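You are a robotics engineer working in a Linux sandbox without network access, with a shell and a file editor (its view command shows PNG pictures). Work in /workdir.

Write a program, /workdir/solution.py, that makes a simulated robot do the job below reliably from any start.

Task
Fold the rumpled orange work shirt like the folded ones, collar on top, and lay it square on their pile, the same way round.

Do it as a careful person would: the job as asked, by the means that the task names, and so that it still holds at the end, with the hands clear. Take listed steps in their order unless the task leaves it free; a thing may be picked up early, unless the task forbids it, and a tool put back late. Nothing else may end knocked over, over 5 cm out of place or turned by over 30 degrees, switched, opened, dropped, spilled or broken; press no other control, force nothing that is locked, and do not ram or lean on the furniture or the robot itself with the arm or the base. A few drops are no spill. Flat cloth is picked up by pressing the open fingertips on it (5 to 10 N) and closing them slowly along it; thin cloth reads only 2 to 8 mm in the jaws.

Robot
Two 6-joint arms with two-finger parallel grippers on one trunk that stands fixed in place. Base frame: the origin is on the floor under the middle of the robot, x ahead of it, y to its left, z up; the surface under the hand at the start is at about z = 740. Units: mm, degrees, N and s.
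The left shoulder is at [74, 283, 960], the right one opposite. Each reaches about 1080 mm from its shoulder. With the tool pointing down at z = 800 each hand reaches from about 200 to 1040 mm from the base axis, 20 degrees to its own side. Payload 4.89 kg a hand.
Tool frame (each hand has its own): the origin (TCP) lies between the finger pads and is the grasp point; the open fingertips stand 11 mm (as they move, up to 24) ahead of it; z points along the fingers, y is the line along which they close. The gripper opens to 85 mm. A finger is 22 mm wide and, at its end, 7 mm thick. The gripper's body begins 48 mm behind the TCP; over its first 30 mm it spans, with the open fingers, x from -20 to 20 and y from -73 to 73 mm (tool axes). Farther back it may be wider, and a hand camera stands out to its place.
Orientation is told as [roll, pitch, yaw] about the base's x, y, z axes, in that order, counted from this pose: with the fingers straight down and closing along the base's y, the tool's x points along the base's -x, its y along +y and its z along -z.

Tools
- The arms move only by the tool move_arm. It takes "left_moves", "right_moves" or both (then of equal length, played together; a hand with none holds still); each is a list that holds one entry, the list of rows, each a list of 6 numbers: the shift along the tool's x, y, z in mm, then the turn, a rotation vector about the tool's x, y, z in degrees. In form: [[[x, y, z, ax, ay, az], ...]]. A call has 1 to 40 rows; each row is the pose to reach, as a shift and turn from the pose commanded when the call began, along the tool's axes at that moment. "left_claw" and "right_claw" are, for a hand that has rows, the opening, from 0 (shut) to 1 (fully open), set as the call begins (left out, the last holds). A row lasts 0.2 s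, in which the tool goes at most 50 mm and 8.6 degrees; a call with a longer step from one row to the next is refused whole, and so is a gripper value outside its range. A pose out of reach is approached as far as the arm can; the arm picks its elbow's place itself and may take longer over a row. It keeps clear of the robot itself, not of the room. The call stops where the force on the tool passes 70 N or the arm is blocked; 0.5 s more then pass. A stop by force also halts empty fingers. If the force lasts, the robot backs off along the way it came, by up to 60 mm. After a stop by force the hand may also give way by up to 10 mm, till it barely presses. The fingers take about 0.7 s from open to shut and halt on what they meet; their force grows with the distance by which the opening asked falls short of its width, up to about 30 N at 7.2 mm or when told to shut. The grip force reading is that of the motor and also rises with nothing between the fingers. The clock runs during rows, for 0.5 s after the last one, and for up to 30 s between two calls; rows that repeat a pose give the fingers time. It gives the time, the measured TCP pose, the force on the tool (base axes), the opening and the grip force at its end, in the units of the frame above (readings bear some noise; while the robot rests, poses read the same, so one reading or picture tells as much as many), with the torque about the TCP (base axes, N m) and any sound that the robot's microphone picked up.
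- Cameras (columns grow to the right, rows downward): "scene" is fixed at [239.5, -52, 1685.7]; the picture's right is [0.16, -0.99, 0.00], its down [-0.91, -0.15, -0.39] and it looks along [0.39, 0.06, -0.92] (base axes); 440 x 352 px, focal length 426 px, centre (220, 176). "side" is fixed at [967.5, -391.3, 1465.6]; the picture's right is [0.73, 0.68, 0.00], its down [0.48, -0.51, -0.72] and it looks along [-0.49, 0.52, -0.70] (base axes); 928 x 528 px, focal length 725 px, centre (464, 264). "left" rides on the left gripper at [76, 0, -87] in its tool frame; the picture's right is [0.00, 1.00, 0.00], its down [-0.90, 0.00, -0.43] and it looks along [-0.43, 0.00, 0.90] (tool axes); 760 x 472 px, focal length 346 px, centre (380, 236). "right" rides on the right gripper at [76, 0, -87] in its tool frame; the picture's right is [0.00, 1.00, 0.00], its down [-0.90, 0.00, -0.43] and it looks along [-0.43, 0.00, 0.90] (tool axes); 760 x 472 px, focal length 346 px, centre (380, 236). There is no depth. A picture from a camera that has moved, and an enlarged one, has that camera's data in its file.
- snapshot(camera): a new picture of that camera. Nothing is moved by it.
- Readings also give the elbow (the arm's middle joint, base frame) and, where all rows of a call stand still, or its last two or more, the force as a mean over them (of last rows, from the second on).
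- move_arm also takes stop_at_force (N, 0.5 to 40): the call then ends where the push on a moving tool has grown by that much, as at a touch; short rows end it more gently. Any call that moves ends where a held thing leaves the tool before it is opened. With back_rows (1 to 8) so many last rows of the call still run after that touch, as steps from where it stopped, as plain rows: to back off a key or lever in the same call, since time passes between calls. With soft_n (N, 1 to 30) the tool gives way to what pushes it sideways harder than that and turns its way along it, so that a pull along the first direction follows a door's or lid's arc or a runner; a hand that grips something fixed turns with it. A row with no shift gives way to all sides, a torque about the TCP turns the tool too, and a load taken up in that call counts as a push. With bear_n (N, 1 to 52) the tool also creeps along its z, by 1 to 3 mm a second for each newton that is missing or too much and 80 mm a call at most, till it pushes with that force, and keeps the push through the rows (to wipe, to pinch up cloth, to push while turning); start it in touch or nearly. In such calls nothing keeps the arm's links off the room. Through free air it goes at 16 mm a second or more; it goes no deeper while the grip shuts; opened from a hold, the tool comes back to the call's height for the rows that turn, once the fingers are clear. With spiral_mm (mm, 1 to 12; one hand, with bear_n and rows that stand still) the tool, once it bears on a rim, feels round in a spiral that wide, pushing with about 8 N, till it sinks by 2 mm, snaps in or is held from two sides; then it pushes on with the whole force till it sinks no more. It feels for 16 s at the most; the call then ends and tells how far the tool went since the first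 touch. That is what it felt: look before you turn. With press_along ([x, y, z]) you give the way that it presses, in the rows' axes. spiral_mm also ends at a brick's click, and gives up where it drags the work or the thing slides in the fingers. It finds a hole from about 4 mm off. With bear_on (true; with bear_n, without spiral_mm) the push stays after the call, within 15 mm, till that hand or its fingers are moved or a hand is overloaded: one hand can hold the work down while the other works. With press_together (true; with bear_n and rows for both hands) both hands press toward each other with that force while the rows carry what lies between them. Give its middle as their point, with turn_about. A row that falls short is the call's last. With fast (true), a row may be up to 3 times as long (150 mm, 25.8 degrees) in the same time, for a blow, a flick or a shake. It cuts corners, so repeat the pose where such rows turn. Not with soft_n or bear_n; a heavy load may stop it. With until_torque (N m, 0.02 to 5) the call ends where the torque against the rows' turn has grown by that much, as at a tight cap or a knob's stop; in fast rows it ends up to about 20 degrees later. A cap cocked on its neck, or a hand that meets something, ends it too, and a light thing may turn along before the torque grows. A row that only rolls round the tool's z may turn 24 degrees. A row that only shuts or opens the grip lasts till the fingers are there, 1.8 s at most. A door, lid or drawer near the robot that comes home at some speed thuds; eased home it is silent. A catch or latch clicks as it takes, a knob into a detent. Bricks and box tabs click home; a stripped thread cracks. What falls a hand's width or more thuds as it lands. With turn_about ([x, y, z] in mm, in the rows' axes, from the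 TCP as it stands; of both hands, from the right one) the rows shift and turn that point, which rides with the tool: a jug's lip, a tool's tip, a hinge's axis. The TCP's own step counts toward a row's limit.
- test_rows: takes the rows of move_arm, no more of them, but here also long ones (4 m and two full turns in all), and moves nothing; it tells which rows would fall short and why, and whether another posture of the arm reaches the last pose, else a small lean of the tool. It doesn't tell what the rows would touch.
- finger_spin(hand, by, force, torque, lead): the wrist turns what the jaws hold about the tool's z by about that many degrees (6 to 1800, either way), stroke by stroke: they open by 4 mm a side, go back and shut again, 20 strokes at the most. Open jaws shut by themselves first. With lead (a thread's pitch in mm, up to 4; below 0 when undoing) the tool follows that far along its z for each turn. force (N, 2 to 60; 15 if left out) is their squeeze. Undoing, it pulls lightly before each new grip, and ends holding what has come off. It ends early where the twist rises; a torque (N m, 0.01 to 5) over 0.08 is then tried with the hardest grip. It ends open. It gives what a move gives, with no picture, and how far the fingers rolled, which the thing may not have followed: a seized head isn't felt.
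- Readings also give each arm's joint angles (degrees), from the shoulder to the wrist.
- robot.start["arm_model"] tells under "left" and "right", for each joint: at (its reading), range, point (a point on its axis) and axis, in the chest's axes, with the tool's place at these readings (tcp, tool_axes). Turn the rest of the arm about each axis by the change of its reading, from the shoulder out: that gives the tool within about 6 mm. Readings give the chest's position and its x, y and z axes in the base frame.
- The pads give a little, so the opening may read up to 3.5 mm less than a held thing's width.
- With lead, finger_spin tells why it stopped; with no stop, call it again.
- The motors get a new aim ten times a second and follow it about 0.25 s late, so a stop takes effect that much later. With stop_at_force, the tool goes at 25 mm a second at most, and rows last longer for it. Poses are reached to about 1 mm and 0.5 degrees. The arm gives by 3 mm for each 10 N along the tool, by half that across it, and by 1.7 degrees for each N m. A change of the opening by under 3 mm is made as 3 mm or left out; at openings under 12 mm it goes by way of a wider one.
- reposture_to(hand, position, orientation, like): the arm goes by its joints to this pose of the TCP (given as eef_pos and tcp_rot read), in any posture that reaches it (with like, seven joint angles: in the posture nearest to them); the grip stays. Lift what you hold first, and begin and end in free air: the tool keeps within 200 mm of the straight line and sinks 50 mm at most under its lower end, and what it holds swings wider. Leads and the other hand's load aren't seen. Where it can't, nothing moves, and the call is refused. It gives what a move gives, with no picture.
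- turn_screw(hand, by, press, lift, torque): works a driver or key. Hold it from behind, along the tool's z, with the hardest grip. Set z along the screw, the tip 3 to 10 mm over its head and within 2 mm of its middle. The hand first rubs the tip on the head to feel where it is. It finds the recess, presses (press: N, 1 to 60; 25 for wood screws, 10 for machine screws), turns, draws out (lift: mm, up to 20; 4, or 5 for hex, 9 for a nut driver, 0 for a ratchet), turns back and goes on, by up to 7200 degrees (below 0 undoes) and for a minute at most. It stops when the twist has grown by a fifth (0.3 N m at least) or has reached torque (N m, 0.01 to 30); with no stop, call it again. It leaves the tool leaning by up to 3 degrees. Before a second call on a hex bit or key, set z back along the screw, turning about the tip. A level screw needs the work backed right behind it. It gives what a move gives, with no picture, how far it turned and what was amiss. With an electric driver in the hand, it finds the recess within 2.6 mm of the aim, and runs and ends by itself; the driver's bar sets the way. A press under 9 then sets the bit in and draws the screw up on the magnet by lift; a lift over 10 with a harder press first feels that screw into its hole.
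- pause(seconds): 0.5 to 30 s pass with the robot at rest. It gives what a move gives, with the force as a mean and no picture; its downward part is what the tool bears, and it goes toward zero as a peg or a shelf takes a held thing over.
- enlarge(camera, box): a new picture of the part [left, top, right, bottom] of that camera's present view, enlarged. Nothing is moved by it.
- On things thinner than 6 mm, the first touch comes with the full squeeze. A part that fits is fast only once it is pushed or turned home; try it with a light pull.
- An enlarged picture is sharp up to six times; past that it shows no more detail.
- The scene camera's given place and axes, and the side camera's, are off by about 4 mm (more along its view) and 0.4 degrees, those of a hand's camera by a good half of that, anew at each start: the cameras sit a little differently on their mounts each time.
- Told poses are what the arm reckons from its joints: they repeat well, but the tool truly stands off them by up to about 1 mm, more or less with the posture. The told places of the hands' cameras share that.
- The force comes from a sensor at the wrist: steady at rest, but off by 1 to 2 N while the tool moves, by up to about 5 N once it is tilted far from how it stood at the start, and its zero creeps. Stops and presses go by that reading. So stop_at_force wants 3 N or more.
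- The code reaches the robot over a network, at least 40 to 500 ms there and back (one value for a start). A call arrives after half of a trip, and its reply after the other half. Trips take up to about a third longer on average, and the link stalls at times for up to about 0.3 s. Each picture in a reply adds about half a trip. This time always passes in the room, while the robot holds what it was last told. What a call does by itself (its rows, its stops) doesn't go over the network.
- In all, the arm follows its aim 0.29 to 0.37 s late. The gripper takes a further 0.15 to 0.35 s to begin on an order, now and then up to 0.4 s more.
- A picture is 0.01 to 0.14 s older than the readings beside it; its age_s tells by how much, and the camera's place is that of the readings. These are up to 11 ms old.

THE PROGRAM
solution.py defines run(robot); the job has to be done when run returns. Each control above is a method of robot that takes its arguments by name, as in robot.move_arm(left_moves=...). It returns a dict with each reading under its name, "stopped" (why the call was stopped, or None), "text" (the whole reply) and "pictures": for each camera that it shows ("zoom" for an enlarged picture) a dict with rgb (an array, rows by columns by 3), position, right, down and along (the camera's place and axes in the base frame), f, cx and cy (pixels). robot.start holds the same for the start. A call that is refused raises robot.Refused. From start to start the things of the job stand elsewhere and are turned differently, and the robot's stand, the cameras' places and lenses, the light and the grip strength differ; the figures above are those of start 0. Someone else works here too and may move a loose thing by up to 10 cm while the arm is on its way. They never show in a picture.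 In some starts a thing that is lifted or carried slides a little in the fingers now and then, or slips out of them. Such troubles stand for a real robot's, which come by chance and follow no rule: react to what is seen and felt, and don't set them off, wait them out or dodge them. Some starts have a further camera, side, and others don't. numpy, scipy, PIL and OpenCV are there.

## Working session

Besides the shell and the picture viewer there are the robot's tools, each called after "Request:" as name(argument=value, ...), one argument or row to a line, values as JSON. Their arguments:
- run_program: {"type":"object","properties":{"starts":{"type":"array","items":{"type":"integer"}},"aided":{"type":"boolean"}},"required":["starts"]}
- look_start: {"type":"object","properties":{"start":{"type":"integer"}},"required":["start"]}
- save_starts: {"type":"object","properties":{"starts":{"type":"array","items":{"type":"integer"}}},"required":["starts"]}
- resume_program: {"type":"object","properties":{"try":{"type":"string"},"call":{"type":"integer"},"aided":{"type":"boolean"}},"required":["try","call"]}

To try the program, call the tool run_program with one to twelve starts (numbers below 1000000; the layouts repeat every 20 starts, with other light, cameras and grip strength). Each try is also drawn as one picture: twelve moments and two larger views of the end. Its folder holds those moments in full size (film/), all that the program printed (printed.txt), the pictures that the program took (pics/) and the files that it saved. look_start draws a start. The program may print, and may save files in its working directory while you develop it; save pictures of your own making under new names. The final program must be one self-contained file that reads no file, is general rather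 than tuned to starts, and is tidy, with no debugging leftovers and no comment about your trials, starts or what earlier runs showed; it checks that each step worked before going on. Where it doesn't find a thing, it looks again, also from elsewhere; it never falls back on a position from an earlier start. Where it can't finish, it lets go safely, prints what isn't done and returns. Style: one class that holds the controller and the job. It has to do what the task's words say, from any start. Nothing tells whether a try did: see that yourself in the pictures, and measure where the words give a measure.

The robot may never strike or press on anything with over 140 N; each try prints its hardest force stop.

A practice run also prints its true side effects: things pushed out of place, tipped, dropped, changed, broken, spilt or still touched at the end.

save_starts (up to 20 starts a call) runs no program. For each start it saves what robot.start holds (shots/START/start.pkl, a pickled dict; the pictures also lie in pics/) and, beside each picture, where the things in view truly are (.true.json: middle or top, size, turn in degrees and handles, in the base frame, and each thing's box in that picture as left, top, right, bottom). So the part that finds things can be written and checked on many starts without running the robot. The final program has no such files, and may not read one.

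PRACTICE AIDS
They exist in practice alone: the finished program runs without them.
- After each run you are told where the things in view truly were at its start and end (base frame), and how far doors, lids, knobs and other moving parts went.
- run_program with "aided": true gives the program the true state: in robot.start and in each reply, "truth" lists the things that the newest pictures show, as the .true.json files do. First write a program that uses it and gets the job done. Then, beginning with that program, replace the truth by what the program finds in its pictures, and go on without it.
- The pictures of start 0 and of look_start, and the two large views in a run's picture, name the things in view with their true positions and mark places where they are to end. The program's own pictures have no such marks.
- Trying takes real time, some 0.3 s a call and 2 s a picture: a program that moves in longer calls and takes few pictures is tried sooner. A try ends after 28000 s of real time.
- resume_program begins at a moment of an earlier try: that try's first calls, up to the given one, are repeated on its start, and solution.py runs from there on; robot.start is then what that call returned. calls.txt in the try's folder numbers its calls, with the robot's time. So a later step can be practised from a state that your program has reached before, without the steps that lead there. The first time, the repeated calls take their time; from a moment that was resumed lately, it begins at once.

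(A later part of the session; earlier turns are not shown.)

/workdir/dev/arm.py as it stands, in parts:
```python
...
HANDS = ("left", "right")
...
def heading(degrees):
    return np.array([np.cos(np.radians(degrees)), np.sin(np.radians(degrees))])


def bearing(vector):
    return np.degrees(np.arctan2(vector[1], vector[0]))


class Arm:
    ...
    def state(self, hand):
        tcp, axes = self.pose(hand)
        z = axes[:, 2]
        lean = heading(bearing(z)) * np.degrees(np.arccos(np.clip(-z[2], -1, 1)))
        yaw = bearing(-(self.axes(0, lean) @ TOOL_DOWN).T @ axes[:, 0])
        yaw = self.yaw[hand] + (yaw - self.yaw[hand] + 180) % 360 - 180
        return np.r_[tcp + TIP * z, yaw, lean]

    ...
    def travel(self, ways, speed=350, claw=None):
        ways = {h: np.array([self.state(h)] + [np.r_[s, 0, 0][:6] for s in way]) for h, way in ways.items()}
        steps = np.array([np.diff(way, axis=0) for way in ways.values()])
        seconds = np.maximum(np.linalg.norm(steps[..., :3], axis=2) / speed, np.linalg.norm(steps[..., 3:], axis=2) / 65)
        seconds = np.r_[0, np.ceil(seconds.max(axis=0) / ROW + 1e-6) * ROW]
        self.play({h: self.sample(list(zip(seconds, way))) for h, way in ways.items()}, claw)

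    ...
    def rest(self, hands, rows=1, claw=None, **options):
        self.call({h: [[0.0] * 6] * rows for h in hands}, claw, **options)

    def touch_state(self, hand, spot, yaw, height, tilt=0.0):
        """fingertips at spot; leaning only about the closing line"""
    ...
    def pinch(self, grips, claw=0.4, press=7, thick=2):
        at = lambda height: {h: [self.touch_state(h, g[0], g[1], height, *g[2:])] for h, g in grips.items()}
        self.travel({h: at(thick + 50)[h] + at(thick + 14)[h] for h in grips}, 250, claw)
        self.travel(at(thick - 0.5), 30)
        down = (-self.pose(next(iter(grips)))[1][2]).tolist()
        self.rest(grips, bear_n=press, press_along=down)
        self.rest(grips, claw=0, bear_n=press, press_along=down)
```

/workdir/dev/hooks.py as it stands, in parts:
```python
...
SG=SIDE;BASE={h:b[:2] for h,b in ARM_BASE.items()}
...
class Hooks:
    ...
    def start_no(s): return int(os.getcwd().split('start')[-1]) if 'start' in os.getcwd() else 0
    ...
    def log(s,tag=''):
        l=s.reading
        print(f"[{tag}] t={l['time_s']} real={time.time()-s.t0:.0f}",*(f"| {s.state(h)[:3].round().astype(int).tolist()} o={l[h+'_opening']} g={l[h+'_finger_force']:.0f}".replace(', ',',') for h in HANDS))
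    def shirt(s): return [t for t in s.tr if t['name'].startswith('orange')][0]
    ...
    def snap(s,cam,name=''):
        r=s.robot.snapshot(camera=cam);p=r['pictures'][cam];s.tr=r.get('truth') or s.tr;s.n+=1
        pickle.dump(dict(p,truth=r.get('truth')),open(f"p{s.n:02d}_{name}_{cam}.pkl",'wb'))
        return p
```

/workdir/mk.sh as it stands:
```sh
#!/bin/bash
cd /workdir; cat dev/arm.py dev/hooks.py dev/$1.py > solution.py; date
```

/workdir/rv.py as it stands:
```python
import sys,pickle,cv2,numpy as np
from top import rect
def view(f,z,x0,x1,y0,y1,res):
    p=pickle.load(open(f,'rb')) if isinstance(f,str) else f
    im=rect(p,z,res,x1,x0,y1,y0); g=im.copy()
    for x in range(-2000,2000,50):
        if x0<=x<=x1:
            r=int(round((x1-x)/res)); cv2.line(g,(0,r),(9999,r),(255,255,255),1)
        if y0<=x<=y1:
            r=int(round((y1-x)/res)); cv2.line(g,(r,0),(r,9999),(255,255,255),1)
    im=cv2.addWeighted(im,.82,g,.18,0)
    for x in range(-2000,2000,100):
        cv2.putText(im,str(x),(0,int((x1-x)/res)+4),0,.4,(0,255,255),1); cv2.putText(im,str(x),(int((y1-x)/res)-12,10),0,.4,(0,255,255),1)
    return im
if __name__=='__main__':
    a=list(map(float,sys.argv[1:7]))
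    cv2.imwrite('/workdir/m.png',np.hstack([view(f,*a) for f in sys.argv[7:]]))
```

Request:
run_program(
  starts=[0,2,3,5,7,9,10,11,18,19],
  aided=true,
)

```text
start 0: the program ran to its end; ended at 51 s after 27 calls; force stops 0; side effects: none; picture: runs/012_start0/film.png
truly, at the start (base frame, mm): orange work shirt middle [629.0, 27.0, 759.0], its own corners (two of the hem, then the upper outer ends) [[885.0, 308.0, 742.0], [886.0, -183.0, 742.0], [582.0, -128.0, 741.0], [421.0, 181.0, 741.0]], the middle of its top edge [500.0, -132.0, 747.0], 52% lying open; folded work shirt middle [710.0, -471.0, 769.0], turned -97.0 degrees; folded work shirt middle [715.0, -471.0, 749.0], turned -99.0 degrees
truly, at the end (base frame, mm): orange work shirt middle [646.0, 190.0, 749.0], its own corners (two of the hem, then the upper outer ends) [[737.0, 503.0, 742.0], [592.0, 524.0, 742.0], [750.0, 22.0, 741.0], [586.0, -9.0, 745.0]], the middle of its top edge [659.0, -106.0, 742.0], 45% lying open
[pinch] t=9.9 real=26 | [880,284,743] o=1.5 g=30 | [880,-159,743] o=2.9 g=30
[laid] t=19.7 real=104 | [893,531,753] o=1.5 g=30 | [464,530,760] o=2.5 g=30
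   T top_z=770 own_corners=[[881,543,769],[446,528,747],[370,79,734],[998,55,743]] neck=[654,-80,742]
[pinch2] t=35.3 real=190 | [807,524,744] o=2.1 g=30 | [798,-44,742] o=5.5 g=4
[laid2] t=45.8 real=267 | [788,512,755] o=2.1 g=29 | [787,-62,754] o=3.2 g=30
   T top_z=775 own_corners=[[737,503,742],[592,524,742],[750,22,741],[586,-9,745]] neck=[659,-106,742]

start 2: the program ran to its end; ended at 59 s after 27 calls; force stops 0; side effects: none; picture: runs/012_start2/film.png
truly, at the start (base frame, mm): orange work shirt middle [598.0, 104.0, 759.0], its own corners (two of the hem, then the upper outer ends) [[903.0, 332.0, 742.0], [812.0, -150.0, 742.0], [524.0, -40.0, 741.0], [423.0, 294.0, 741.0]], the middle of its top edge [442.0, -29.0, 747.0], 52% lying open; folded work shirt middle [750.0, -348.0, 769.0], turned -104.0 degrees; folded work shirt middle [753.0, -340.0, 749.0], turned -107.0 degrees
truly, at the end (base frame, mm): orange work shirt middle [650.0, 185.0, 747.0], its own corners (two of the hem, then the upper outer ends) [[727.0, 540.0, 742.0], [597.0, 544.0, 742.0], [720.0, 23.0, 741.0], [595.0, -15.0, 745.0]], the middle of its top edge [663.0, -112.0, 742.0], 51% lying open
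[pinch] t=15.7 real=55 | [892,311,743] o=2.8 g=6 | [810,-125,743] o=4.8 g=5
[laid] t=27.2 real=161 | [896,529,752] o=2.0 g=4 | [471,531,757] o=2.4 g=35
   T top_z=770 own_corners=[[866,551,764],[447,524,753],[390,49,756],[960,18,759]] neck=[647,-86,742]
[pinch2] t=42.4 real=251 | [800,531,744] o=2.4 g=36 | [790,-46,743] o=3.6 g=36
[laid2] t=53.0 real=341 | [792,517,754] o=2.0 g=36 | [791,-67,754] o=3.2 g=35
   T top_z=769 own_corners=[[727,540,742],[597,544,742],[720,23,741],[595,-15,745]] neck=[663,-112,742]

start 3: the program ran to its end; ended at 55 s after 27 calls; force stops 0; side effects: none; picture: runs/012_start3/film.png
truly, at the start (base frame, mm): orange work shirt middle [665.0, 62.0, 759.0], its own corners (two of the hem, then the upper outer ends) [[965.0, 296.0, 742.0], [884.0, -188.0, 742.0], [593.0, -83.0, 741.0], [486.0, 249.0, 741.0]], the middle of its top edge [512.0, -74.0, 747.0], 52% lying open; folded work shirt middle [774.0, -449.0, 769.0], turned -98.0 degrees
truly, at the end (base frame, mm): orange work shirt middle [711.0, 199.0, 747.0], its own corners (two of the hem, then the upper outer ends) [[790.0, 528.0, 743.0], [633.0, 526.0, 742.0], [790.0, 37.0, 741.0], [652.0, 13.0, 745.0]], the middle of its top edge [712.0, -103.0, 742.0], 52% lying open
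[pinch] t=13.9 real=59 | [957,274,743] o=1.6 g=39 | [881,-164,743] o=3.5 g=6
[laid] t=24.1 real=147 | [905,531,751] o=1.1 g=39 | [479,532,761] o=1.9 g=40
   T top_z=767 own_corners=[[910,542,757],[474,533,761],[457,37,744],[922,2,752]] neck=[665,-87,742]
[pinch2] t=39.7 real=234 | [835,525,744] o=5.1 g=5 | [809,-54,743] o=4.1 g=40
[laid2] t=50.1 real=323 | [847,518,754] o=3.2 g=40 | [847,-69,754] o=3.5 g=40
   T top_z=774 own_corners=[[790,528,743],[633,526,742],[790,37,741],[652,13,745]] neck=[712,-103,742]

start 5: the program ran to its end; ended at 60 s after 27 calls; force stops 0; side effects: none; picture: runs/012_start5/film.png
truly, at the start (base frame, mm): orange work shirt middle [525.0, 53.0, 759.0], its own corners (two of the hem, then the upper outer ends) [[815.0, 299.0, 742.0], [754.0, -188.0, 742.0], [459.0, -95.0, 741.0], [338.0, 232.0, 741.0]], the middle of its top edge [377.0, -90.0, 747.0], 52% lying open; folded work shirt middle [491.0, -420.0, 769.0], turned -97.0 degrees; folded work shirt middle [496.0, -421.0, 749.0], turned -99.0 degrees
truly, at the end (base frame, mm): orange work shirt middle [613.0, -14.0, 766.0], its own corners (two of the hem, then the upper outer ends) [[798.0, -73.0, 754.0], [535.0, 170.0, 754.0], [724.0, -143.0, 741.0], [518.0, -73.0, 784.0]], the middle of its top edge [594.0, -120.0, 752.0], 26% lying open
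[pinch] t=17.8 real=58 | [806,276,744] o=3.6 g=5 | [751,-163,742] o=5.5 g=4
[laid] t=28.8 real=161 | [804,531,753] o=1.5 g=36 | [376,530,757] o=2.9 g=36
   T top_z=773 own_corners=[[802,504,746],[359,520,747],[368,48,741],[850,13,754]] neck=[569,-81,742]
[pinch2] t=43.8 real=228 | [723,491,744] o=0.0 g=20 | [712,-55,742] o=2.9 g=36
[laid2] t=54.6 real=331 | [719,502,754] o=0.0 g=20 | [720,-51,754] o=2.9 g=36
   T top_z=842 own_corners=[[798,-73,754],[535,170,754],[724,-143,741],[518,-73,784]] neck=[594,-120,752]

start 7: the program ran to its end; ended at 58 s after 27 calls; force stops 0; side effects: none; picture: runs/012_start7/film.png
truly, at the start (base frame, mm): orange work shirt middle [607.0, -21.0, 759.0], its own corners (two of the hem, then the upper outer ends) [[895.0, 228.0, 742.0], [838.0, -260.0, 742.0], [542.0, -169.0, 741.0], [419.0, 157.0, 741.0]], the middle of its top edge [460.0, -164.0, 747.0], 52% lying open; folded work shirt middle [702.0, -536.0, 769.0], turned -78.0 degrees; folded work shirt middle [704.0, -526.0, 749.0], turned -81.0 degrees
truly, at the end (base frame, mm): orange work shirt middle [647.0, 158.0, 752.0], its own corners (two of the hem, then the upper outer ends) [[713.0, 500.0, 741.0], [692.0, 454.0, 742.0], [759.0, -29.0, 741.0], [593.0, -12.0, 754.0]], the middle of its top edge [665.0, -126.0, 742.0], 40% lying open
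[pinch] t=16.1 real=55 | [886,205,743] o=2.4 g=6 | [835,-236,742] o=4.5 g=4
[laid] t=26.9 real=143 | [896,531,753] o=2.1 g=5 | [466,529,759] o=2.4 g=37
   T top_z=772 own_corners=[[892,520,759],[451,527,745],[406,17,755],[931,4,754]] neck=[645,-89,742]
[pinch2] t=43.4 real=246 | [815,506,743] o=0.7 g=37 | [790,-60,742] o=4.5 g=7
[laid2] t=54.0 real=337 | [792,511,755] o=0.3 g=36 | [792,-62,754] o=3.8 g=6
   T top_z=788 own_corners=[[713,500,741],[692,454,742],[759,-29,741],[593,-12,754]] neck=[665,-126,742]

start 9: the program ran to its end; ended at 59 s after 27 calls; force stops 0; side effects: none; picture: runs/012_start9/film.png
truly, at the start (base frame, mm): orange work shirt middle [469.0, 8.0, 759.0], its own corners (two of the hem, then the upper outer ends) [[781.0, 226.0, 742.0], [674.0, -253.0, 742.0], [389.0, -133.0, 741.0], [300.0, 204.0, 741.0]], the middle of its top edge [308.0, -119.0, 747.0], 52% lying open; folded work shirt middle [417.0, -513.0, 769.0], turned -92.0 degrees; folded work shirt middle [423.0, -512.0, 749.0], turned -94.0 degrees
truly, at the end (base frame, mm): orange work shirt middle [582.0, 167.0, 752.0], its own corners (two of the hem, then the upper outer ends) [[660.0, 528.0, 742.0], [622.0, 469.0, 742.0], [684.0, -7.0, 742.0], [531.0, -8.0, 745.0]], the middle of its top edge [593.0, -114.0, 742.0], 42% lying open
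[pinch] t=13.0 real=31 | [770,205,744] o=1.7 g=35 | [674,-228,743] o=2.3 g=35
[laid] t=23.6 real=112 | [803,531,753] o=1.7 g=35 | [378,530,760] o=2.3 g=35
   T top_z=769 own_corners=[[805,547,762],[371,523,753],[231,47,755],[873,45,755]] neck=[570,-80,742]
[pinch2] t=42.3 real=242 | [730,527,745] o=2.9 g=11 | [714,-42,743] o=6.1 g=4
[laid2] t=53.2 real=341 | [721,512,754] o=2.9 g=11 | [720,-62,752] o=3.5 g=35
   T top_z=788 own_corners=[[660,528,742],[622,469,742],[684,-7,742],[531,-8,745]] neck=[593,-114,742]

start 10: the program ran to its end; ended at 53 s after 27 calls; force stops 0; side effects: none; picture: runs/012_start10/film.png
truly, at the start (base frame, mm): orange work shirt middle [636.0, -46.0, 759.0], its own corners (two of the hem, then the upper outer ends) [[938.0, 186.0, 742.0], [853.0, -297.0, 742.0], [564.0, -190.0, 741.0], [458.0, 142.0, 741.0]], the middle of its top edge [482.0, -180.0, 747.0], 52% lying open; folded work shirt middle [751.0, -522.0, 769.0], turned -85.0 degrees; folded work shirt middle [754.0, -513.0, 749.0], turned -88.0 degrees
truly, at the end (base frame, mm): orange work shirt middle [648.0, 165.0, 750.0], its own corners (two of the hem, then the upper outer ends) [[708.0, 518.0, 742.0], [669.0, 488.0, 742.0], [745.0, -5.0, 741.0], [594.0, -21.0, 745.0]], the middle of its top edge [670.0, -119.0, 742.0], 44% lying open
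[pinch] t=10.9 real=25 | [929,164,743] o=1.7 g=38 | [851,-273,743] o=2.3 g=38
[laid] t=21.1 real=105 | [901,530,751] o=1.7 g=37 | [474,530,758] o=2.3 g=38
   T top_z=771 own_corners=[[868,549,767],[457,524,750],[449,50,741],[939,22,753]] neck=[664,-84,742]
[pinch2] t=37.9 real=223 | [807,529,744] o=2.0 g=32 | [807,-45,743] o=5.6 g=4
[laid2] t=48.6 real=323 | [796,514,754] o=2.0 g=32 | [796,-65,754] o=3.6 g=38
   T top_z=777 own_corners=[[708,518,742],[669,488,742],[745,-5,741],[594,-21,745]] neck=[670,-119,742]

start 11: the program ran to its end; ended at 57 s after 27 calls; force stops 2, the hardest at 87 N; side effects: none; picture: runs/012_start11/film.png
truly, at the start (base frame, mm): orange work shirt middle [621.0, 242.0, 759.0], its own corners (two of the hem, then the upper outer ends) [[916.0, 482.0, 742.0], [845.0, -3.0, 742.0], [553.0, 95.0, 741.0], [438.0, 424.0, 741.0]], the middle of its top edge [471.0, 102.0, 747.0], 52% lying open; folded work shirt middle [673.0, -249.0, 769.0], turned -84.0 degrees; folded work shirt middle [676.0, -240.0, 749.0], turned -87.0 degrees
truly, at the end (base frame, mm): orange work shirt middle [558.0, 355.0, 771.0], its own corners (two of the hem, then the upper outer ends) [[568.0, 253.0, 742.0], [627.0, 231.0, 742.0], [593.0, 426.0, 741.0], [329.0, 343.0, 741.0]], the middle of its top edge [643.0, 389.0, 741.0], 17% lying open
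[pinch] t=17.8 real=57 | [907,460,743] o=1.7 g=9 | [842,21,743] o=2.7 g=41
  TEXT 23.5 ['stopped in row 18 (left hand): the held thing left the tool; the commanded pose is now the measured one']
[laid] t=23.5 real=116 | [848,383,1492] o=0.0 g=0 | [425,352,1479] o=2.4 g=40
   T top_z=887 own_corners=[[568,254,742],[488,246,850],[570,429,741],[327,341,740]] neck=[640,386,741]
  CLEAR (-80, 'tool', 'tool') row 11/12 D 722 799 q5 82 low 73 own 286
  TEXT 32.9 ['left hand out of reach, approached as far as the arm can: row 10 (row 10: the arm would meet the other arm; short by 28.0 mm and 8.0 degrees)', 'right hand out of reach, approached as far as the arm can: row 10 (row 10: the arm would meet the other arm; short by 22.0 mm and 6.0 degrees)', 'stops so far: 1, the hardest at 87 N', 'stopped in row 10 (right hand): the force on the tool passed its limit at 87 N (the readings are from after the stop) (hand on the other arm); the commanded pose is now the measured one']
  CLEAR (-80, 'tool', 'tool') row 32/34 D 535 801 q5 75 low 59 own 285
  TEXT 37.5 ['stops so far: 2, the hardest at 87 N', 'stopped in row 20 (left hand): the force on the tool passed its limit at 73 N (the readings are from after the stop) (hand on the other arm); the commanded pose is now the measured one']
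  TEXT 38.5 ['stops so far: 2, the hardest at 87 N']
  TEXT 40.0 ['stops so far: 2, the hardest at 87 N']
[pinch2] t=40.0 real=173 | [670,335,810] o=0.0 g=32 | [790,309,843] o=0.0 g=33
  CLEAR (-3, 'tool', 'cam') row 29/45 D 791 795 q5 72 low 162 own 145
  TEXT 48.9 ['stops so far: 2, the hardest at 87 N']
  TEXT 51.1 ['stops so far: 2, the hardest at 87 N']
[laid2] t=51.1 real=226 | [748,362,757] o=0.0 g=33 | [751,230,752] o=0.0 g=33
  TEXT 53.0 ['stops so far: 2, the hardest at 87 N']
  CLEAR (12, 'tool', 'cam') row 0/8 D 671 795 q5 87 low 162 own 292
  TEXT 56.3 ['stops so far: 2, the hardest at 87 N']
   T top_z=845 own_corners=[[568,253,742],[627,231,742],[593,426,741],[329,343,741]] neck=[643,389,741]

start 18: the program ran to its end; ended at 59 s after 27 calls; force stops 0; side effects: none; picture: runs/012_start18/film.png
truly, at the start (base frame, mm): orange work shirt middle [466.0, 215.0, 759.0], its own corners (two of the hem, then the upper outer ends) [[762.0, 454.0, 742.0], [689.0, -31.0, 742.0], [397.0, 69.0, 741.0], [284.0, 399.0, 741.0]], the middle of its top edge [315.0, 77.0, 747.0], 52% lying open; folded work shirt middle [565.0, -294.0, 769.0], turned -80.0 degrees; folded work shirt middle [567.0, -281.0, 749.0], turned -83.0 degrees
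truly, at the end (base frame, mm): orange work shirt middle [638.0, 437.0, 767.0], its own corners (two of the hem, then the upper outer ends) [[646.0, 384.0, 806.0], [498.0, 402.0, 753.0], [607.0, 381.0, 802.0], [860.0, 381.0, 752.0]], the middle of its top edge [626.0, 327.0, 742.0], 19% lying open
[pinch] t=18.0 real=66 | [753,433,744] o=0.0 g=1 | [687,-7,743] o=6.5 g=4
[laid] t=29.5 real=214 | [803,567,753] o=0.0 g=1 | [376,554,759] o=2.5 g=24
   T top_z=804 own_corners=[[351,132,749],[371,582,750],[368,44,779],[513,-33,742]] neck=[314,-56,742]
[pinch2] t=43.3 real=301 | [354,198,750] o=6.0 g=17 | [311,-169,741] o=0.0 g=19
[laid2] t=54.0 real=401 | [720,451,757] o=6.5 g=18 | [720,74,754] o=0.0 g=18
   T top_z=832 own_corners=[[646,384,806],[498,402,753],[607,381,802],[860,381,752]] neck=[626,327,742]

start 19: the program ran to its end; ended at 47 s after 27 calls; force stops 2, the hardest at 89 N; side effects: work shirt on the floor; picture: runs/012_start19/film.png
truly, at the start (base frame, mm): orange work shirt middle [671.0, -4.0, 759.0], its own corners (two of the hem, then the upper outer ends) [[960.0, 243.0, 742.0], [901.0, -244.0, 742.0], [606.0, -152.0, 741.0], [483.0, 175.0, 741.0]], the middle of its top edge [524.0, -146.0, 747.0], 52% lying open; folded work shirt middle [693.0, -502.0, 769.0], turned -101.0 degrees; folded work shirt middle [697.0, -498.0, 749.0], turned -103.0 degrees
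truly, at the end (base frame, mm): orange work shirt middle [380.0, 185.0, 17.0], its own corners (two of the hem, then the upper outer ends) [[438.0, -181.0, 8.0], [421.0, -17.0, 16.0], [310.0, 381.0, 1.0], [603.0, 238.0, 4.0]], the middle of its top edge [336.0, 403.0, 18.0], 34% lying open
[pinch] t=10.4 real=30 | [953,221,743] o=1.7 g=42 | [897,-220,744] o=2.3 g=42
  TEXT 17.6 ['stopped in row 21 (left hand): the held thing left the tool; the commanded pose is now the measured one']
[laid] t=17.6 real=108 | [900,299,1485] o=0.0 g=34 | [475,302,1468] o=2.1 g=43
   T top_z=64 own_corners=[[438,-181,8],[421,-17,16],[310,381,1],[603,238,4]] neck=[336,403,18]
  CLEAR (-78, 'w2', 'fore') row 12/19 D 756 774 q5 87 low 162 own 292
  TEXT 25.9 ['left hand out of reach, approached as far as the arm can: row 8 (row 8: the arm would meet the other arm; short by 30.0 mm and 7.0 degrees)', 'right hand out of reach, approached as far as the arm can: row 8 (row 8: the arm would meet the other arm; short by 7.0 mm and 2.0 degrees)', 'stops so far: 1, the hardest at 89 N', 'stopped in row 9 (right hand): the force on the tool passed its limit at 89 N (the readings are from after the stop) (hand on the other arm); the commanded pose is now the measured one']
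  CLEAR (-85, 'w1', 'fore') row 64/97 D 639 661 q5 85 low 162 own 291
  TEXT 28.8 ['stops so far: 2, the hardest at 89 N', 'stopped in row 11 (right hand): the force on the tool passed its limit at 79 N (the readings are from after the stop) (hand on the other arm); the commanded pose is now the measured one']
  TEXT 30.4 ['stops so far: 2, the hardest at 89 N']
  TEXT 32.0 ['stops so far: 2, the hardest at 89 N']
[pinch2] t=32.0 real=171 | [607,190,1041] o=0.0 g=35 | [577,116,1053] o=0.0 g=34
  CLEAR (-44, 'tool', 'cam') row 28/45 D 792 818 q5 76 low 162 own 220
  TEXT 41.1 ['stops so far: 2, the hardest at 89 N']
  TEXT 42.8 ['left hand out of reach, approached as far as the arm can: row 1 (row 1: the arm would meet the other arm; short by 14.0 mm and 4.0 degrees)', 'right hand out of reach, approached as far as the arm can: row 1 (row 1: the arm would meet the other arm; short by 22.0 mm and 2.0 degrees)', 'stops so far: 3, the hardest at 89 N', 'stopped in row 2 (right hand): the arm was blocked (hand on the other arm); the commanded pose is now the measured one']
[laid2] t=42.8 real=181 | [768,279,797] o=0.0 g=34 | [759,178,811] o=0.0 g=34
  TEXT 44.5 ['stops so far: 3, the hardest at 89 N']
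  CLEAR (-5, 'tool', 'cam') row 0/7 D 742 794 q5 85 low 162 own 292
  TEXT 46.9 ['stops so far: 3, the hardest at 89 N']
   T top_z=64 own_corners=[[438,-181,8],[421,-17,16],[310,381,1],[603,238,4]] neck=[336,403,18]
```

```bash
cd /workdir && cat > two.py <<'E'
import cv2,numpy as np,glob,sys,os,pickle
from rv import view
tag=sys.argv[1];N=sys.argv[2] if len(sys.argv)>2 else sorted(os.listdir('runs'))[-1][:3]
ims=[]
for d in sorted(glob.glob(f'runs/{N}_*'),key=lambda d:int(d.split('start')[1])):
    try: l,r=[pickle.load(open(sorted(glob.glob(f'{d}/*_{tag}_{h}.pkl'))[0],'rb')) for h in('left','right')]
    except IndexError: continue
    x=round(l['position'][0]/10)*10;z,a,b,cut=(742,400,360,230) if tag=='flat' else (750,200,200,250)
    im=np.hstack([view(l,z,x-a,x+b,cut,660,1.8),view(r,z,x-a,x+b,-220,cut,1.8)]);cv2.putText(im,d.split('start')[1],(30,40),0,.8,(255,255,255),2);ims.append(im)
while len(ims)%4: ims.append(ims[0]*0)
cv2.imwrite('m.png',np.vstack([np.hstack(ims[i:i+4]) for i in range(0,len(ims),4)]))
E
python3 two.py strip; cp m.png m2.png; python3 two.py flat
```

```text
(no output)
```

View /workdir/m.png

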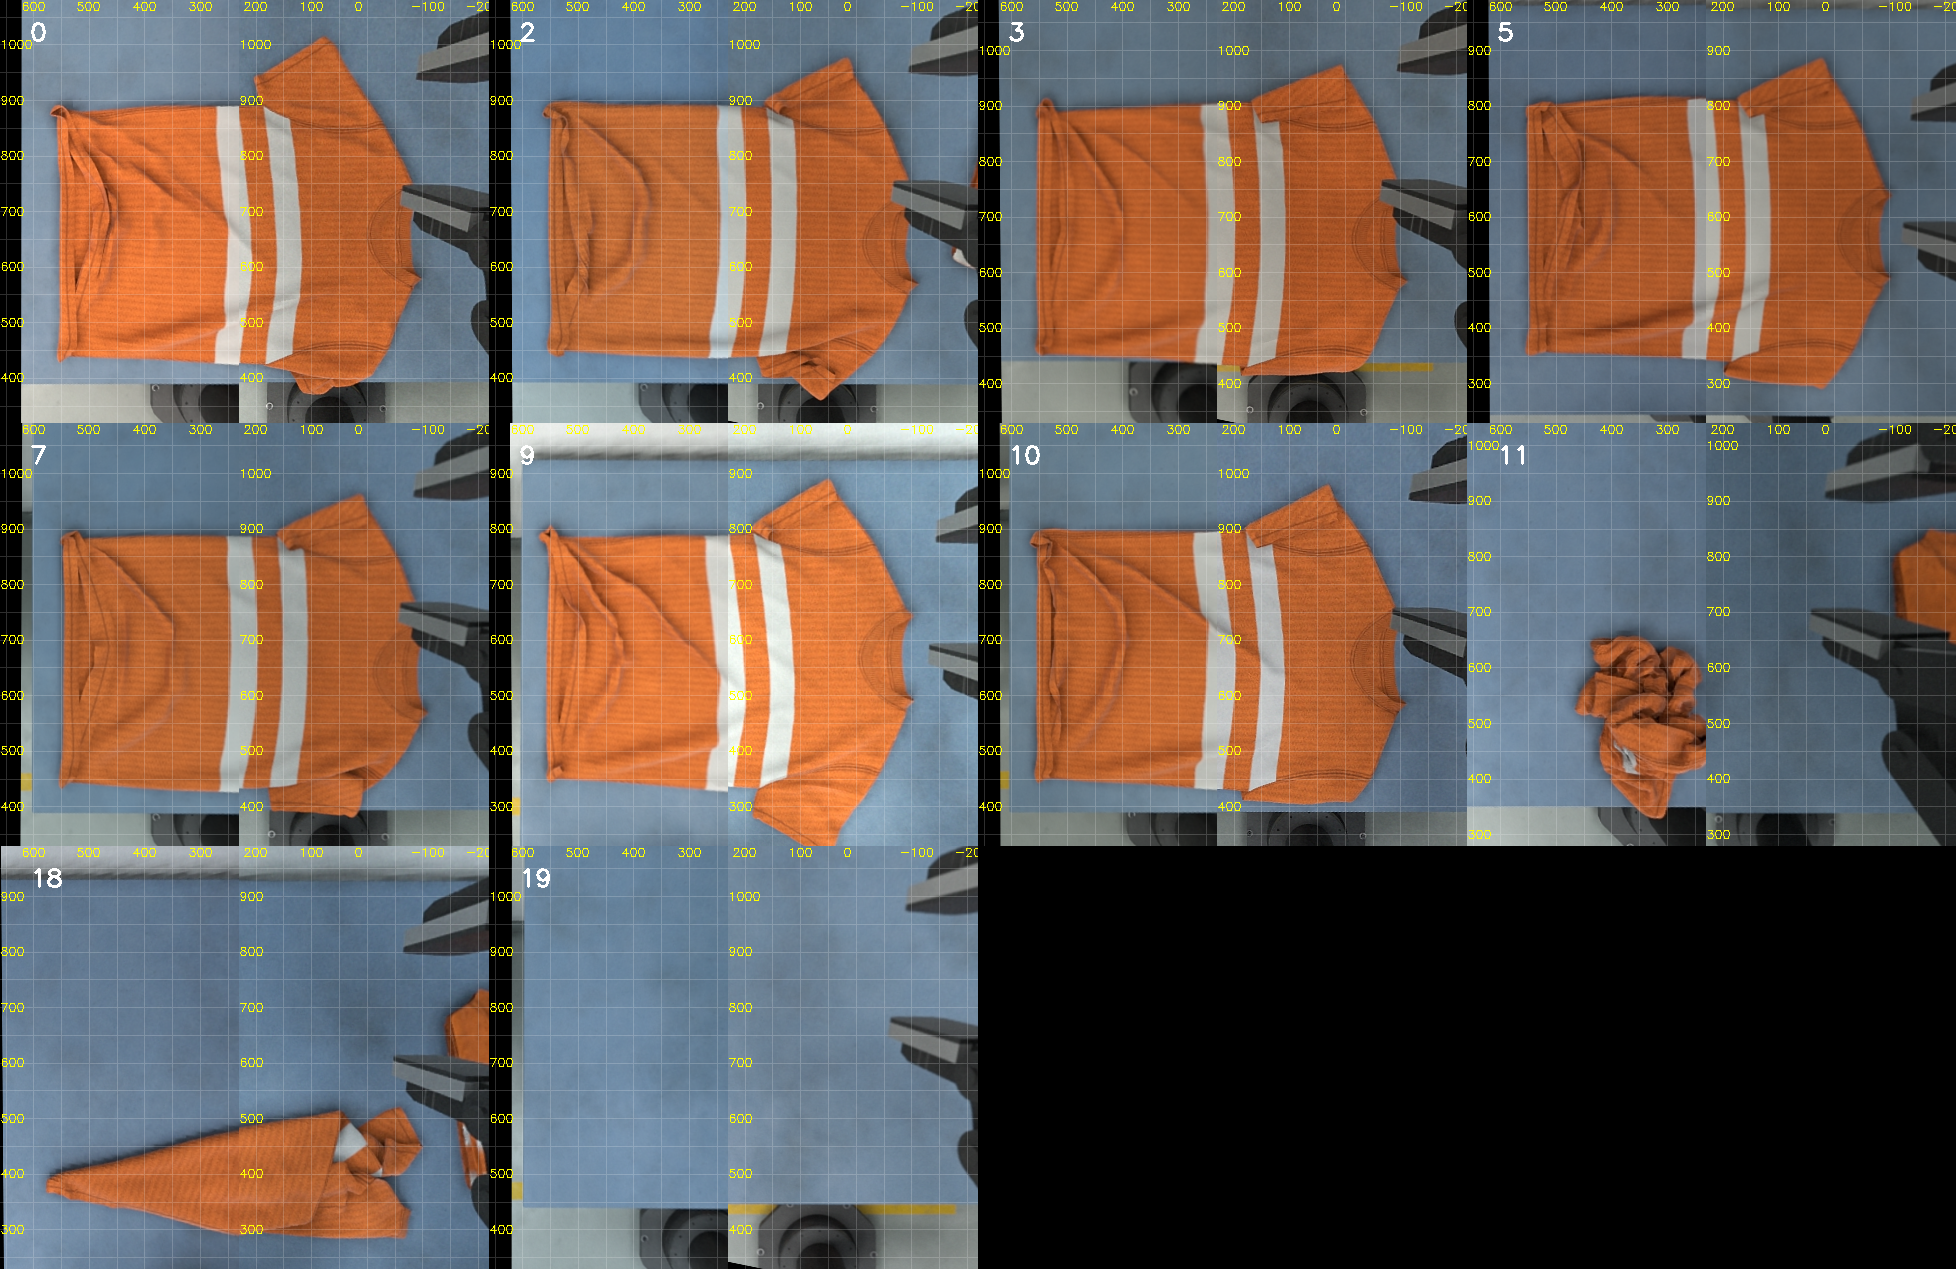

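View /workdir/m2.png

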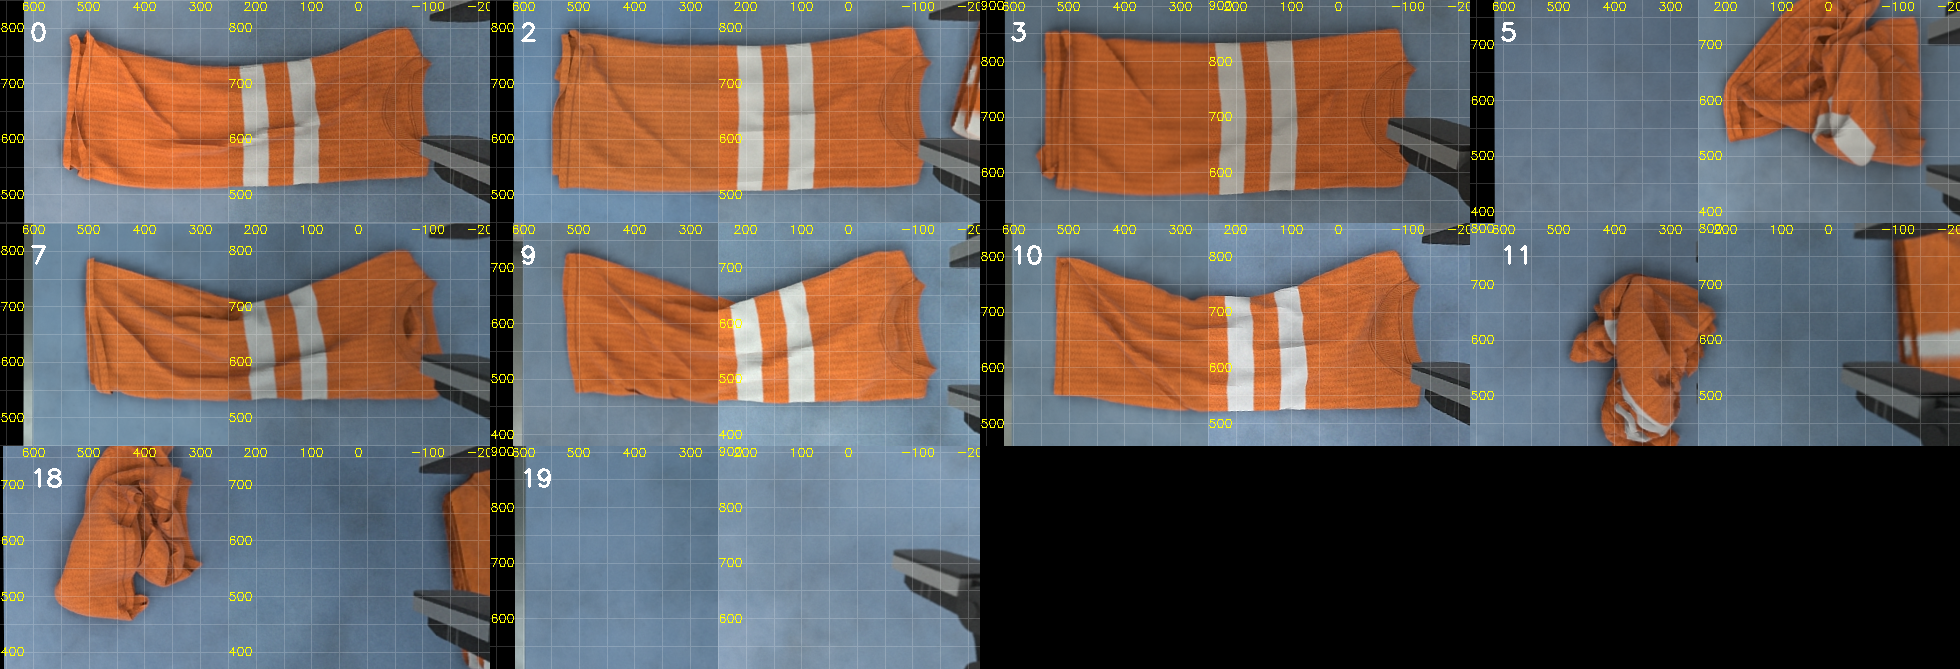

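```bash
cd /workdir && cat > dev/f2.py <<'E'
class X(Hooks,Arm):
  def job(c):
    c.tr=c.robot.start['truth'];N=c.start_no()//20
    oc=np.array(c.shirt()['own_corners'])[:,:2]; a=bearing(oc[0]-oc[1])-90;u,v=heading(a),heading(a+90)
    op,n=[(.4,7),(.4,12),(.4,20),(.65,7),(.65,12),(.4,4)][N]
    def G(k,d): return {'left':(oc[0]-k*v-d*u,a-180),'right':(oc[0]-(k+275)*v-d*u,a+180)}
    for k,d in[(40,14),(110,14),(175,30)]:
        g=G(k,d);c.travel({h:[c.touch_state(h,*g[h],90)] for h in g},claw=op)
        t=c.reading['time_s'];c.pinch(g,op,n);R=lambda:[(c.reading[h+'_opening'],round(c.reading[h+'_finger_force'])) for h in HANDS]
        o=[R()];t=c.reading['time_s']-t;c.rest(HANDS,claw=0);o.append(R())
        c.travel({h:[c.state(h)+[0,0,40,0,0,0]] for h in HANDS},100);o.append(R());print(op,n,k,d,round(t,1),*o)
        c.snap('left');c.snap('right')
        if k==175: break
        c.travel({h:[c.state(h)-[0,0,38,0,0,0]] for h in HANDS},100);c.rest(HANDS,claw=op);c.travel({h:[c.state(h)+[0,0,60,0,0,0]] for h in HANDS})
    F=lambda:(np.array(c.reading['right_wrist_force'])-c.reading['left_wrist_force'])[:2]@v/2
    out=[]
    for i in range(9):
        c.rest(HANDS,2);out.append((round(float(np.linalg.norm((c.state('left')-c.state('right'))[:2]))),round(float(F()),1),c.reading['left_opening'],c.reading['right_opening']))
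        if min(out[-1][2:])<.2: break
        c.travel({h:[c.state(h)+[*(SG[h]*v*4),0,0,0,0]] for h in HANDS},100)
    print(str(out).replace(' ',''))
def run(robot): X(robot).job()
E
./mk.sh f2
```

```text
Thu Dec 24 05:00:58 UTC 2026
```

Request:
run_program(
  starts=[0,20,40,60,80,100],
  aided=true,
)

```text
start 0: the program ran to its end; ended at 59 s after 51 calls; force stops 0; side effects: work shirt is still touched; picture: runs/013_start0/film.png
truly, at the start (base frame, mm): orange work shirt middle [629.0, 27.0, 759.0], its own corners (two of the hem, then the upper outer ends) [[885.0, 308.0, 742.0], [886.0, -183.0, 742.0], [582.0, -128.0, 741.0], [421.0, 181.0, 741.0]], the middle of its top edge [500.0, -132.0, 747.0], 52% lying open; folded work shirt middle [710.0, -471.0, 769.0], turned -97.0 degrees; folded work shirt middle [715.0, -471.0, 749.0], turned -99.0 degrees
truly, at the end (base frame, mm): orange work shirt middle [632.0, 32.0, 762.0], its own corners (two of the hem, then the upper outer ends) [[898.0, 293.0, 742.0], [895.0, -161.0, 784.0], [582.0, -128.0, 741.0], [421.0, 181.0, 741.0]], the middle of its top edge [500.0, -132.0, 746.0], 49% lying open; folded work shirt middle [715.0, -471.0, 749.0], turned -99.0 degrees; folded work shirt middle [710.0, -471.0, 769.0], turned -97.0 degrees
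  TEXT 3.9 ['left hand out of reach, approached as far as the arm can: row 14 (row 14: joint 6 at its end (1 is at the shoulder); short by 5.0 mm and 3.0 degrees)']
  TEXT 4.9 ['left hand out of reach, approached as far as the arm can: row 1 (row 1: joint 6 at its end (1 is at the shoulder); short by 30.0 mm and 3.0 degrees)']
  TEXT 7.1 ['left hand out of reach, approached as far as the arm can: row 8 (row 8: joint 6 at its end (1 is at the shoulder); short by 6.0 mm and 2.0 degrees)']
0.4 7 40 14 5.5 [(0.0, 22), (0.0, 24)] [(0.0, 22), (0.0, 24)] [(0.0, 22), (0.0, 24)]
0.4 7 110 14 5.8 [(1.5, 25), (3.6, 29)] [(1.5, 24), (3.6, 30)] [(1.5, 24), (3.6, 30)]
0.4 7 175 30 6.6 [(3.2, 29), (2.5, 30)] [(3.2, 30), (2.5, 30)] [(3.2, 30), (2.5, 30)]
[(274,0.0,3.2,2.5),(282,0.8,3.2,2.5),(290,1.0,3.2,2.5),(298,2.4,3.2,2.5),(305,3.3,2.9,2.5),(311,4.6,2.9,2.5),(319,6.3,3.2,2.5),(325,8.6,3.2,2.5),(331,10.7,3.2,2.5)]

start 20: the program ran to its end; ended at 80 s after 51 calls; force stops 0; side effects: work shirt is still touched; picture: runs/013_start20/film.png
truly, at the start (base frame, mm): orange work shirt middle [629.0, 27.0, 759.0], its own corners (two of the hem, then the upper outer ends) [[885.0, 308.0, 742.0], [886.0, -183.0, 742.0], [582.0, -128.0, 741.0], [421.0, 181.0, 741.0]], the middle of its top edge [500.0, -132.0, 747.0], 52% lying open; folded work shirt middle [710.0, -471.0, 769.0], turned -97.0 degrees; folded work shirt middle [715.0, -471.0, 749.0], turned -99.0 degrees
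truly, at the end (base frame, mm): orange work shirt middle [632.0, 29.0, 761.0], its own corners (two of the hem, then the upper outer ends) [[902.0, 285.0, 742.0], [897.0, -163.0, 779.0], [582.0, -128.0, 741.0], [421.0, 181.0, 741.0]], the middle of its top edge [500.0, -132.0, 746.0], 50% lying open; folded work shirt middle [715.0, -471.0, 749.0], turned -99.0 degrees; folded work shirt middle [710.0, -471.0, 769.0], turned -97.0 degrees
  TEXT 3.9 ['left hand out of reach, approached as far as the arm can: row 14 (row 14: joint 6 at its end (1 is at the shoulder); short by 6.0 mm and 3.0 degrees)']
  TEXT 5.1 ['left hand out of reach, approached as far as the arm can: row 1 (row 1: joint 6 at its end (1 is at the shoulder); short by 31.0 mm and 3.0 degrees)']
  TEXT 7.5 ['left hand out of reach, approached as far as the arm can: row 7 (row 7: joint 6 at its end (1 is at the shoulder); short by 6.0 mm and 2.0 degrees)']
0.4 12 40 14 6.7 [(0.0, 23), (0.0, 21)] [(0.0, 22), (0.0, 22)] [(0.0, 23), (0.0, 22)]
  TEXT 33.1 ['stopped in row 3 (left hand): the held thing left the tool; the commanded pose is now the measured one']
0.4 12 110 14 10.2 [(5.9, 4), (3.9, 28)] [(5.9, 4), (3.9, 28)] [(0.0, 22), (3.6, 28)]
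0.4 12 175 30 11.0 [(5.6, 4), (2.5, 28)] [(5.6, 4), (2.5, 28)] [(5.3, 3), (2.5, 28)]
[(275,-0.0,5.3,2.5),(283,-0.2,5.3,2.5),(291,0.6,5.3,2.5),(298,0.7,5.3,2.5),(306,1.2,5.3,2.5),(314,1.7,5.3,2.5),(322,2.7,5.6,2.5),(328,3.7,5.6,2.5),(335,5.0,5.6,2.5)]

start 40: the program ran to its end; ended at 74 s after 51 calls; force stops 0; side effects: work shirt is still touched; picture: runs/013_start40/film.png
truly, at the start (base frame, mm): orange work shirt middle [629.0, 27.0, 759.0], its own corners (two of the hem, then the upper outer ends) [[885.0, 308.0, 742.0], [886.0, -183.0, 742.0], [582.0, -128.0, 741.0], [421.0, 181.0, 741.0]], the middle of its top edge [500.0, -132.0, 747.0], 52% lying open; folded work shirt middle [710.0, -471.0, 769.0], turned -97.0 degrees
truly, at the end (base frame, mm): orange work shirt middle [633.0, 29.0, 761.0], its own corners (two of the hem, then the upper outer ends) [[904.0, 283.0, 742.0], [893.0, -182.0, 771.0], [582.0, -128.0, 741.0], [421.0, 181.0, 741.0]], the middle of its top edge [500.0, -132.0, 746.0], 50% lying open; folded work shirt middle [715.0, -471.0, 749.0], turned -99.0 degrees; folded work shirt middle [710.0, -471.0, 769.0], turned -97.0 degrees
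  TEXT 3.6 ['left hand out of reach, approached as far as the arm can: row 14 (row 14: joint 6 at its end (1 is at the shoulder); short by 7.0 mm and 3.0 degrees)']
  TEXT 4.7 ['left hand out of reach, approached as far as the arm can: row 1 (row 1: joint 6 at its end (1 is at the shoulder); short by 21.0 mm and 3.0 degrees)']
  TEXT 6.8 ['left hand out of reach, approached as far as the arm can: row 6 (row 6: joint 6 at its end (1 is at the shoulder); short by 6.0 mm and 1.0 degrees)']
0.4 20 40 14 5.7 [(0.0, 36), (0.0, 36)] [(0.0, 36), (0.0, 36)] [(0.0, 36), (0.0, 36)]
0.4 20 110 14 9.8 [(5.2, 8), (3.2, 45)] [(5.2, 8), (3.2, 45)] [(1.6, 44), (3.2, 45)]
0.4 20 175 30 10.0 [(4.4, 8), (2.4, 45)] [(4.4, 8), (2.4, 45)] [(2.4, 44), (2.4, 46)]
[(276,0.7,2.4,2.4),(283,1.0,2.4,2.4),(291,2.0,2.4,2.4),(298,3.4,2.4,2.4),(305,4.3,2.4,2.4),(311,6.0,2.4,2.4),(318,8.0,2.4,2.4),(325,10.8,2.4,2.4),(330,13.0,2.4,2.4)]

start 60: the program ran to its end; ended at 80 s after 51 calls; force stops 0; side effects: work shirt is still touched; picture: runs/013_start60/film.png
truly, at the start (base frame, mm): orange work shirt middle [629.0, 27.0, 759.0], its own corners (two of the hem, then the upper outer ends) [[885.0, 308.0, 742.0], [886.0, -183.0, 742.0], [582.0, -128.0, 741.0], [421.0, 181.0, 741.0]], the middle of its top edge [500.0, -132.0, 747.0], 52% lying open; folded work shirt middle [710.0, -471.0, 769.0], turned -97.0 degrees; folded work shirt middle [715.0, -471.0, 749.0], turned -99.0 degrees
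truly, at the end (base frame, mm): orange work shirt middle [634.0, 28.0, 763.0], its own corners (two of the hem, then the upper outer ends) [[906.0, 277.0, 742.0], [887.0, -174.0, 778.0], [582.0, -128.0, 741.0], [421.0, 181.0, 741.0]], the middle of its top edge [500.0, -132.0, 746.0], 49% lying open; folded work shirt middle [715.0, -471.0, 749.0], turned -99.0 degrees; folded work shirt middle [710.0, -471.0, 769.0], turned -97.0 degrees
  TEXT 4.0 ['left hand out of reach, approached as far as the arm can: row 14 (row 14: joint 6 at its end (1 is at the shoulder); short by 5.0 mm and 3.0 degrees)']
  TEXT 5.1 ['left hand out of reach, approached as far as the arm can: row 1 (row 1: joint 6 at its end (1 is at the shoulder); short by 31.0 mm and 3.0 degrees)']
  TEXT 7.5 ['left hand out of reach, approached as far as the arm can: row 7 (row 7: joint 6 at its end (1 is at the shoulder); short by 6.0 mm and 1.0 degrees)']
0.65 7 40 14 6.9 [(0.0, 29), (0.0, 32)] [(0.0, 29), (0.0, 32)] [(0.0, 29), (0.0, 31)]
0.65 7 110 14 10.1 [(3.6, 12), (4.0, 24)] [(3.6, 13), (4.0, 23)] [(3.6, 12), (3.6, 39)]
0.65 7 175 30 10.0 [(4.0, 12), (7.2, 6)] [(4.0, 12), (7.2, 6)] [(4.0, 12), (3.6, 39)]
[(274,1.6,4.0,3.6),(282,2.8,4.0,3.6),(289,4.3,4.0,3.6),(294,5.9,4.0,3.6),(301,7.8,4.0,3.6),(307,10.7,4.4,4.0),(312,13.2,3.2,4.0),(318,16.5,3.6,4.0),(323,19.8,3.6,4.4)]

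start 80: the program ran to its end; ended at 82 s after 51 calls; force stops 0; side effects: work shirt is still touched; picture: runs/013_start80/film.png
truly, at the start (base frame, mm): orange work shirt middle [629.0, 27.0, 759.0], its own corners (two of the hem, then the upper outer ends) [[885.0, 308.0, 742.0], [886.0, -183.0, 742.0], [582.0, -128.0, 741.0], [421.0, 181.0, 741.0]], the middle of its top edge [500.0, -132.0, 747.0], 52% lying open; folded work shirt middle [710.0, -471.0, 769.0], turned -97.0 degrees; folded work shirt middle [715.0, -471.0, 749.0], turned -99.0 degrees
truly, at the end (base frame, mm): orange work shirt middle [633.0, 24.0, 761.0], its own corners (two of the hem, then the upper outer ends) [[914.0, 250.0, 742.0], [885.0, -179.0, 780.0], [582.0, -128.0, 741.0], [421.0, 181.0, 741.0]], the middle of its top edge [500.0, -132.0, 746.0], 51% lying open; folded work shirt middle [715.0, -471.0, 749.0], turned -99.0 degrees; folded work shirt middle [710.0, -471.0, 769.0], turned -97.0 degrees
  TEXT 3.9 ['left hand out of reach, approached as far as the arm can: row 14 (row 14: joint 6 at its end (1 is at the shoulder); short by 6.0 mm and 3.0 degrees)']
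  TEXT 5.2 ['left hand out of reach, approached as far as the arm can: row 1 (row 1: joint 6 at its end (1 is at the shoulder); short by 31.0 mm and 3.0 degrees)']
  TEXT 7.7 ['left hand out of reach, approached as far as the arm can: row 7 (row 7: joint 6 at its end (1 is at the shoulder); short by 6.0 mm and 1.0 degrees)']
0.65 12 40 14 7.1 [(0.0, 25), (0.0, 25)] [(0.0, 25), (0.0, 25)] [(0.0, 24), (0.0, 25)]
0.65 12 110 14 10.4 [(4.3, 7), (4.0, 31)] [(4.3, 7), (4.0, 31)] [(4.0, 7), (3.7, 31)]
0.65 12 175 30 10.5 [(6.5, 8), (4.7, 7)] [(6.5, 8), (4.7, 6)] [(5.6, 5), (4.3, 6)]
[(273,1.5,5.6,4.3),(281,2.4,5.6,4.3),(288,4.1,5.6,4.7),(294,4.9,5.6,4.7),(301,6.9,5.6,5.3),(307,8.8,5.9,3.7),(314,11.1,6.5,3.7),(320,14.0,6.8,3.7),(325,16.9,7.1,4.0)]

start 100: the program ran to its end; ended at 73 s after 51 calls; force stops 0; side effects: work shirt is still touched; picture: runs/013_start100/film.png
truly, at the start (base frame, mm): orange work shirt middle [629.0, 27.0, 759.0], its own corners (two of the hem, then the upper outer ends) [[885.0, 308.0, 742.0], [886.0, -183.0, 742.0], [582.0, -128.0, 741.0], [421.0, 181.0, 741.0]], the middle of its top edge [500.0, -132.0, 747.0], 52% lying open; folded work shirt middle [710.0, -471.0, 769.0], turned -97.0 degrees; folded work shirt middle [715.0, -471.0, 749.0], turned -99.0 degrees
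truly, at the end (base frame, mm): orange work shirt middle [633.0, 29.0, 763.0], its own corners (two of the hem, then the upper outer ends) [[899.0, 292.0, 742.0], [893.0, -174.0, 779.0], [582.0, -128.0, 741.0], [421.0, 181.0, 741.0]], the middle of its top edge [500.0, -132.0, 746.0], 50% lying open; folded work shirt middle [715.0, -471.0, 749.0], turned -99.0 degrees; folded work shirt middle [710.0, -471.0, 769.0], turned -97.0 degrees
  TEXT 3.6 ['left hand out of reach, approached as far as the arm can: row 14 (row 14: joint 6 at its end (1 is at the shoulder); short by 6.0 mm and 3.0 degrees)']
  TEXT 4.8 ['left hand out of reach, approached as far as the arm can: row 1 (row 1: joint 6 at its end (1 is at the shoulder); short by 21.0 mm and 3.0 degrees)']
  TEXT 6.8 ['left hand out of reach, approached as far as the arm can: row 6 (row 6: joint 6 at its end (1 is at the shoulder); short by 6.0 mm and 1.0 degrees)']
0.4 4 40 14 5.9 [(0.0, 27), (0.0, 26)] [(0.0, 26), (0.0, 27)] [(0.0, 27), (0.0, 26)]
0.4 4 110 14 9.7 [(5.5, 4), (3.6, 33)] [(5.5, 4), (3.6, 33)] [(2.5, 33), (3.6, 33)]
0.4 4 175 30 10.3 [(4.0, 33), (4.0, 6)] [(4.0, 33), (4.0, 6)] [(4.0, 33), (3.6, 6)]
[(275,0.4,4.0,3.6),(282,1.4,4.0,4.0),(289,2.8,4.0,4.0),(295,4.2,4.0,4.0),(302,6.2,4.0,4.0),(308,8.1,4.0,4.4),(315,11.0,4.0,4.8),(320,14.4,4.0,3.2),(325,17.1,4.4,3.2)]
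```

```bash
cd /workdir && cat > crop.py <<'E'
import cv2,numpy as np,glob,sys,os,pickle
N=sorted(os.listdir('runs'))[-1][:3];x0,y0,x1,y1=map(int,sys.argv[1:5]);rows=[]
for d in sorted(glob.glob(f'runs/{N}_*'),key=lambda d:int(d.split('start')[1])):
    rows.append(np.hstack([pickle.load(open(f,'rb'))['rgb'][y0:y1,x0:x1,::-1] for f in sorted(glob.glob(d+'/p*'+(sys.argv[5] if len(sys.argv)>5 else '')+'*.pkl'))]))
w=max(r.shape[1] for r in rows);cv2.imwrite('m.png',np.vstack([np.pad(r,((0,0),(0,w-r.shape[1]),(0,0))) for r in rows]))
E
python3 crop.py 230 160 530 350
```

```text
(no output)
```

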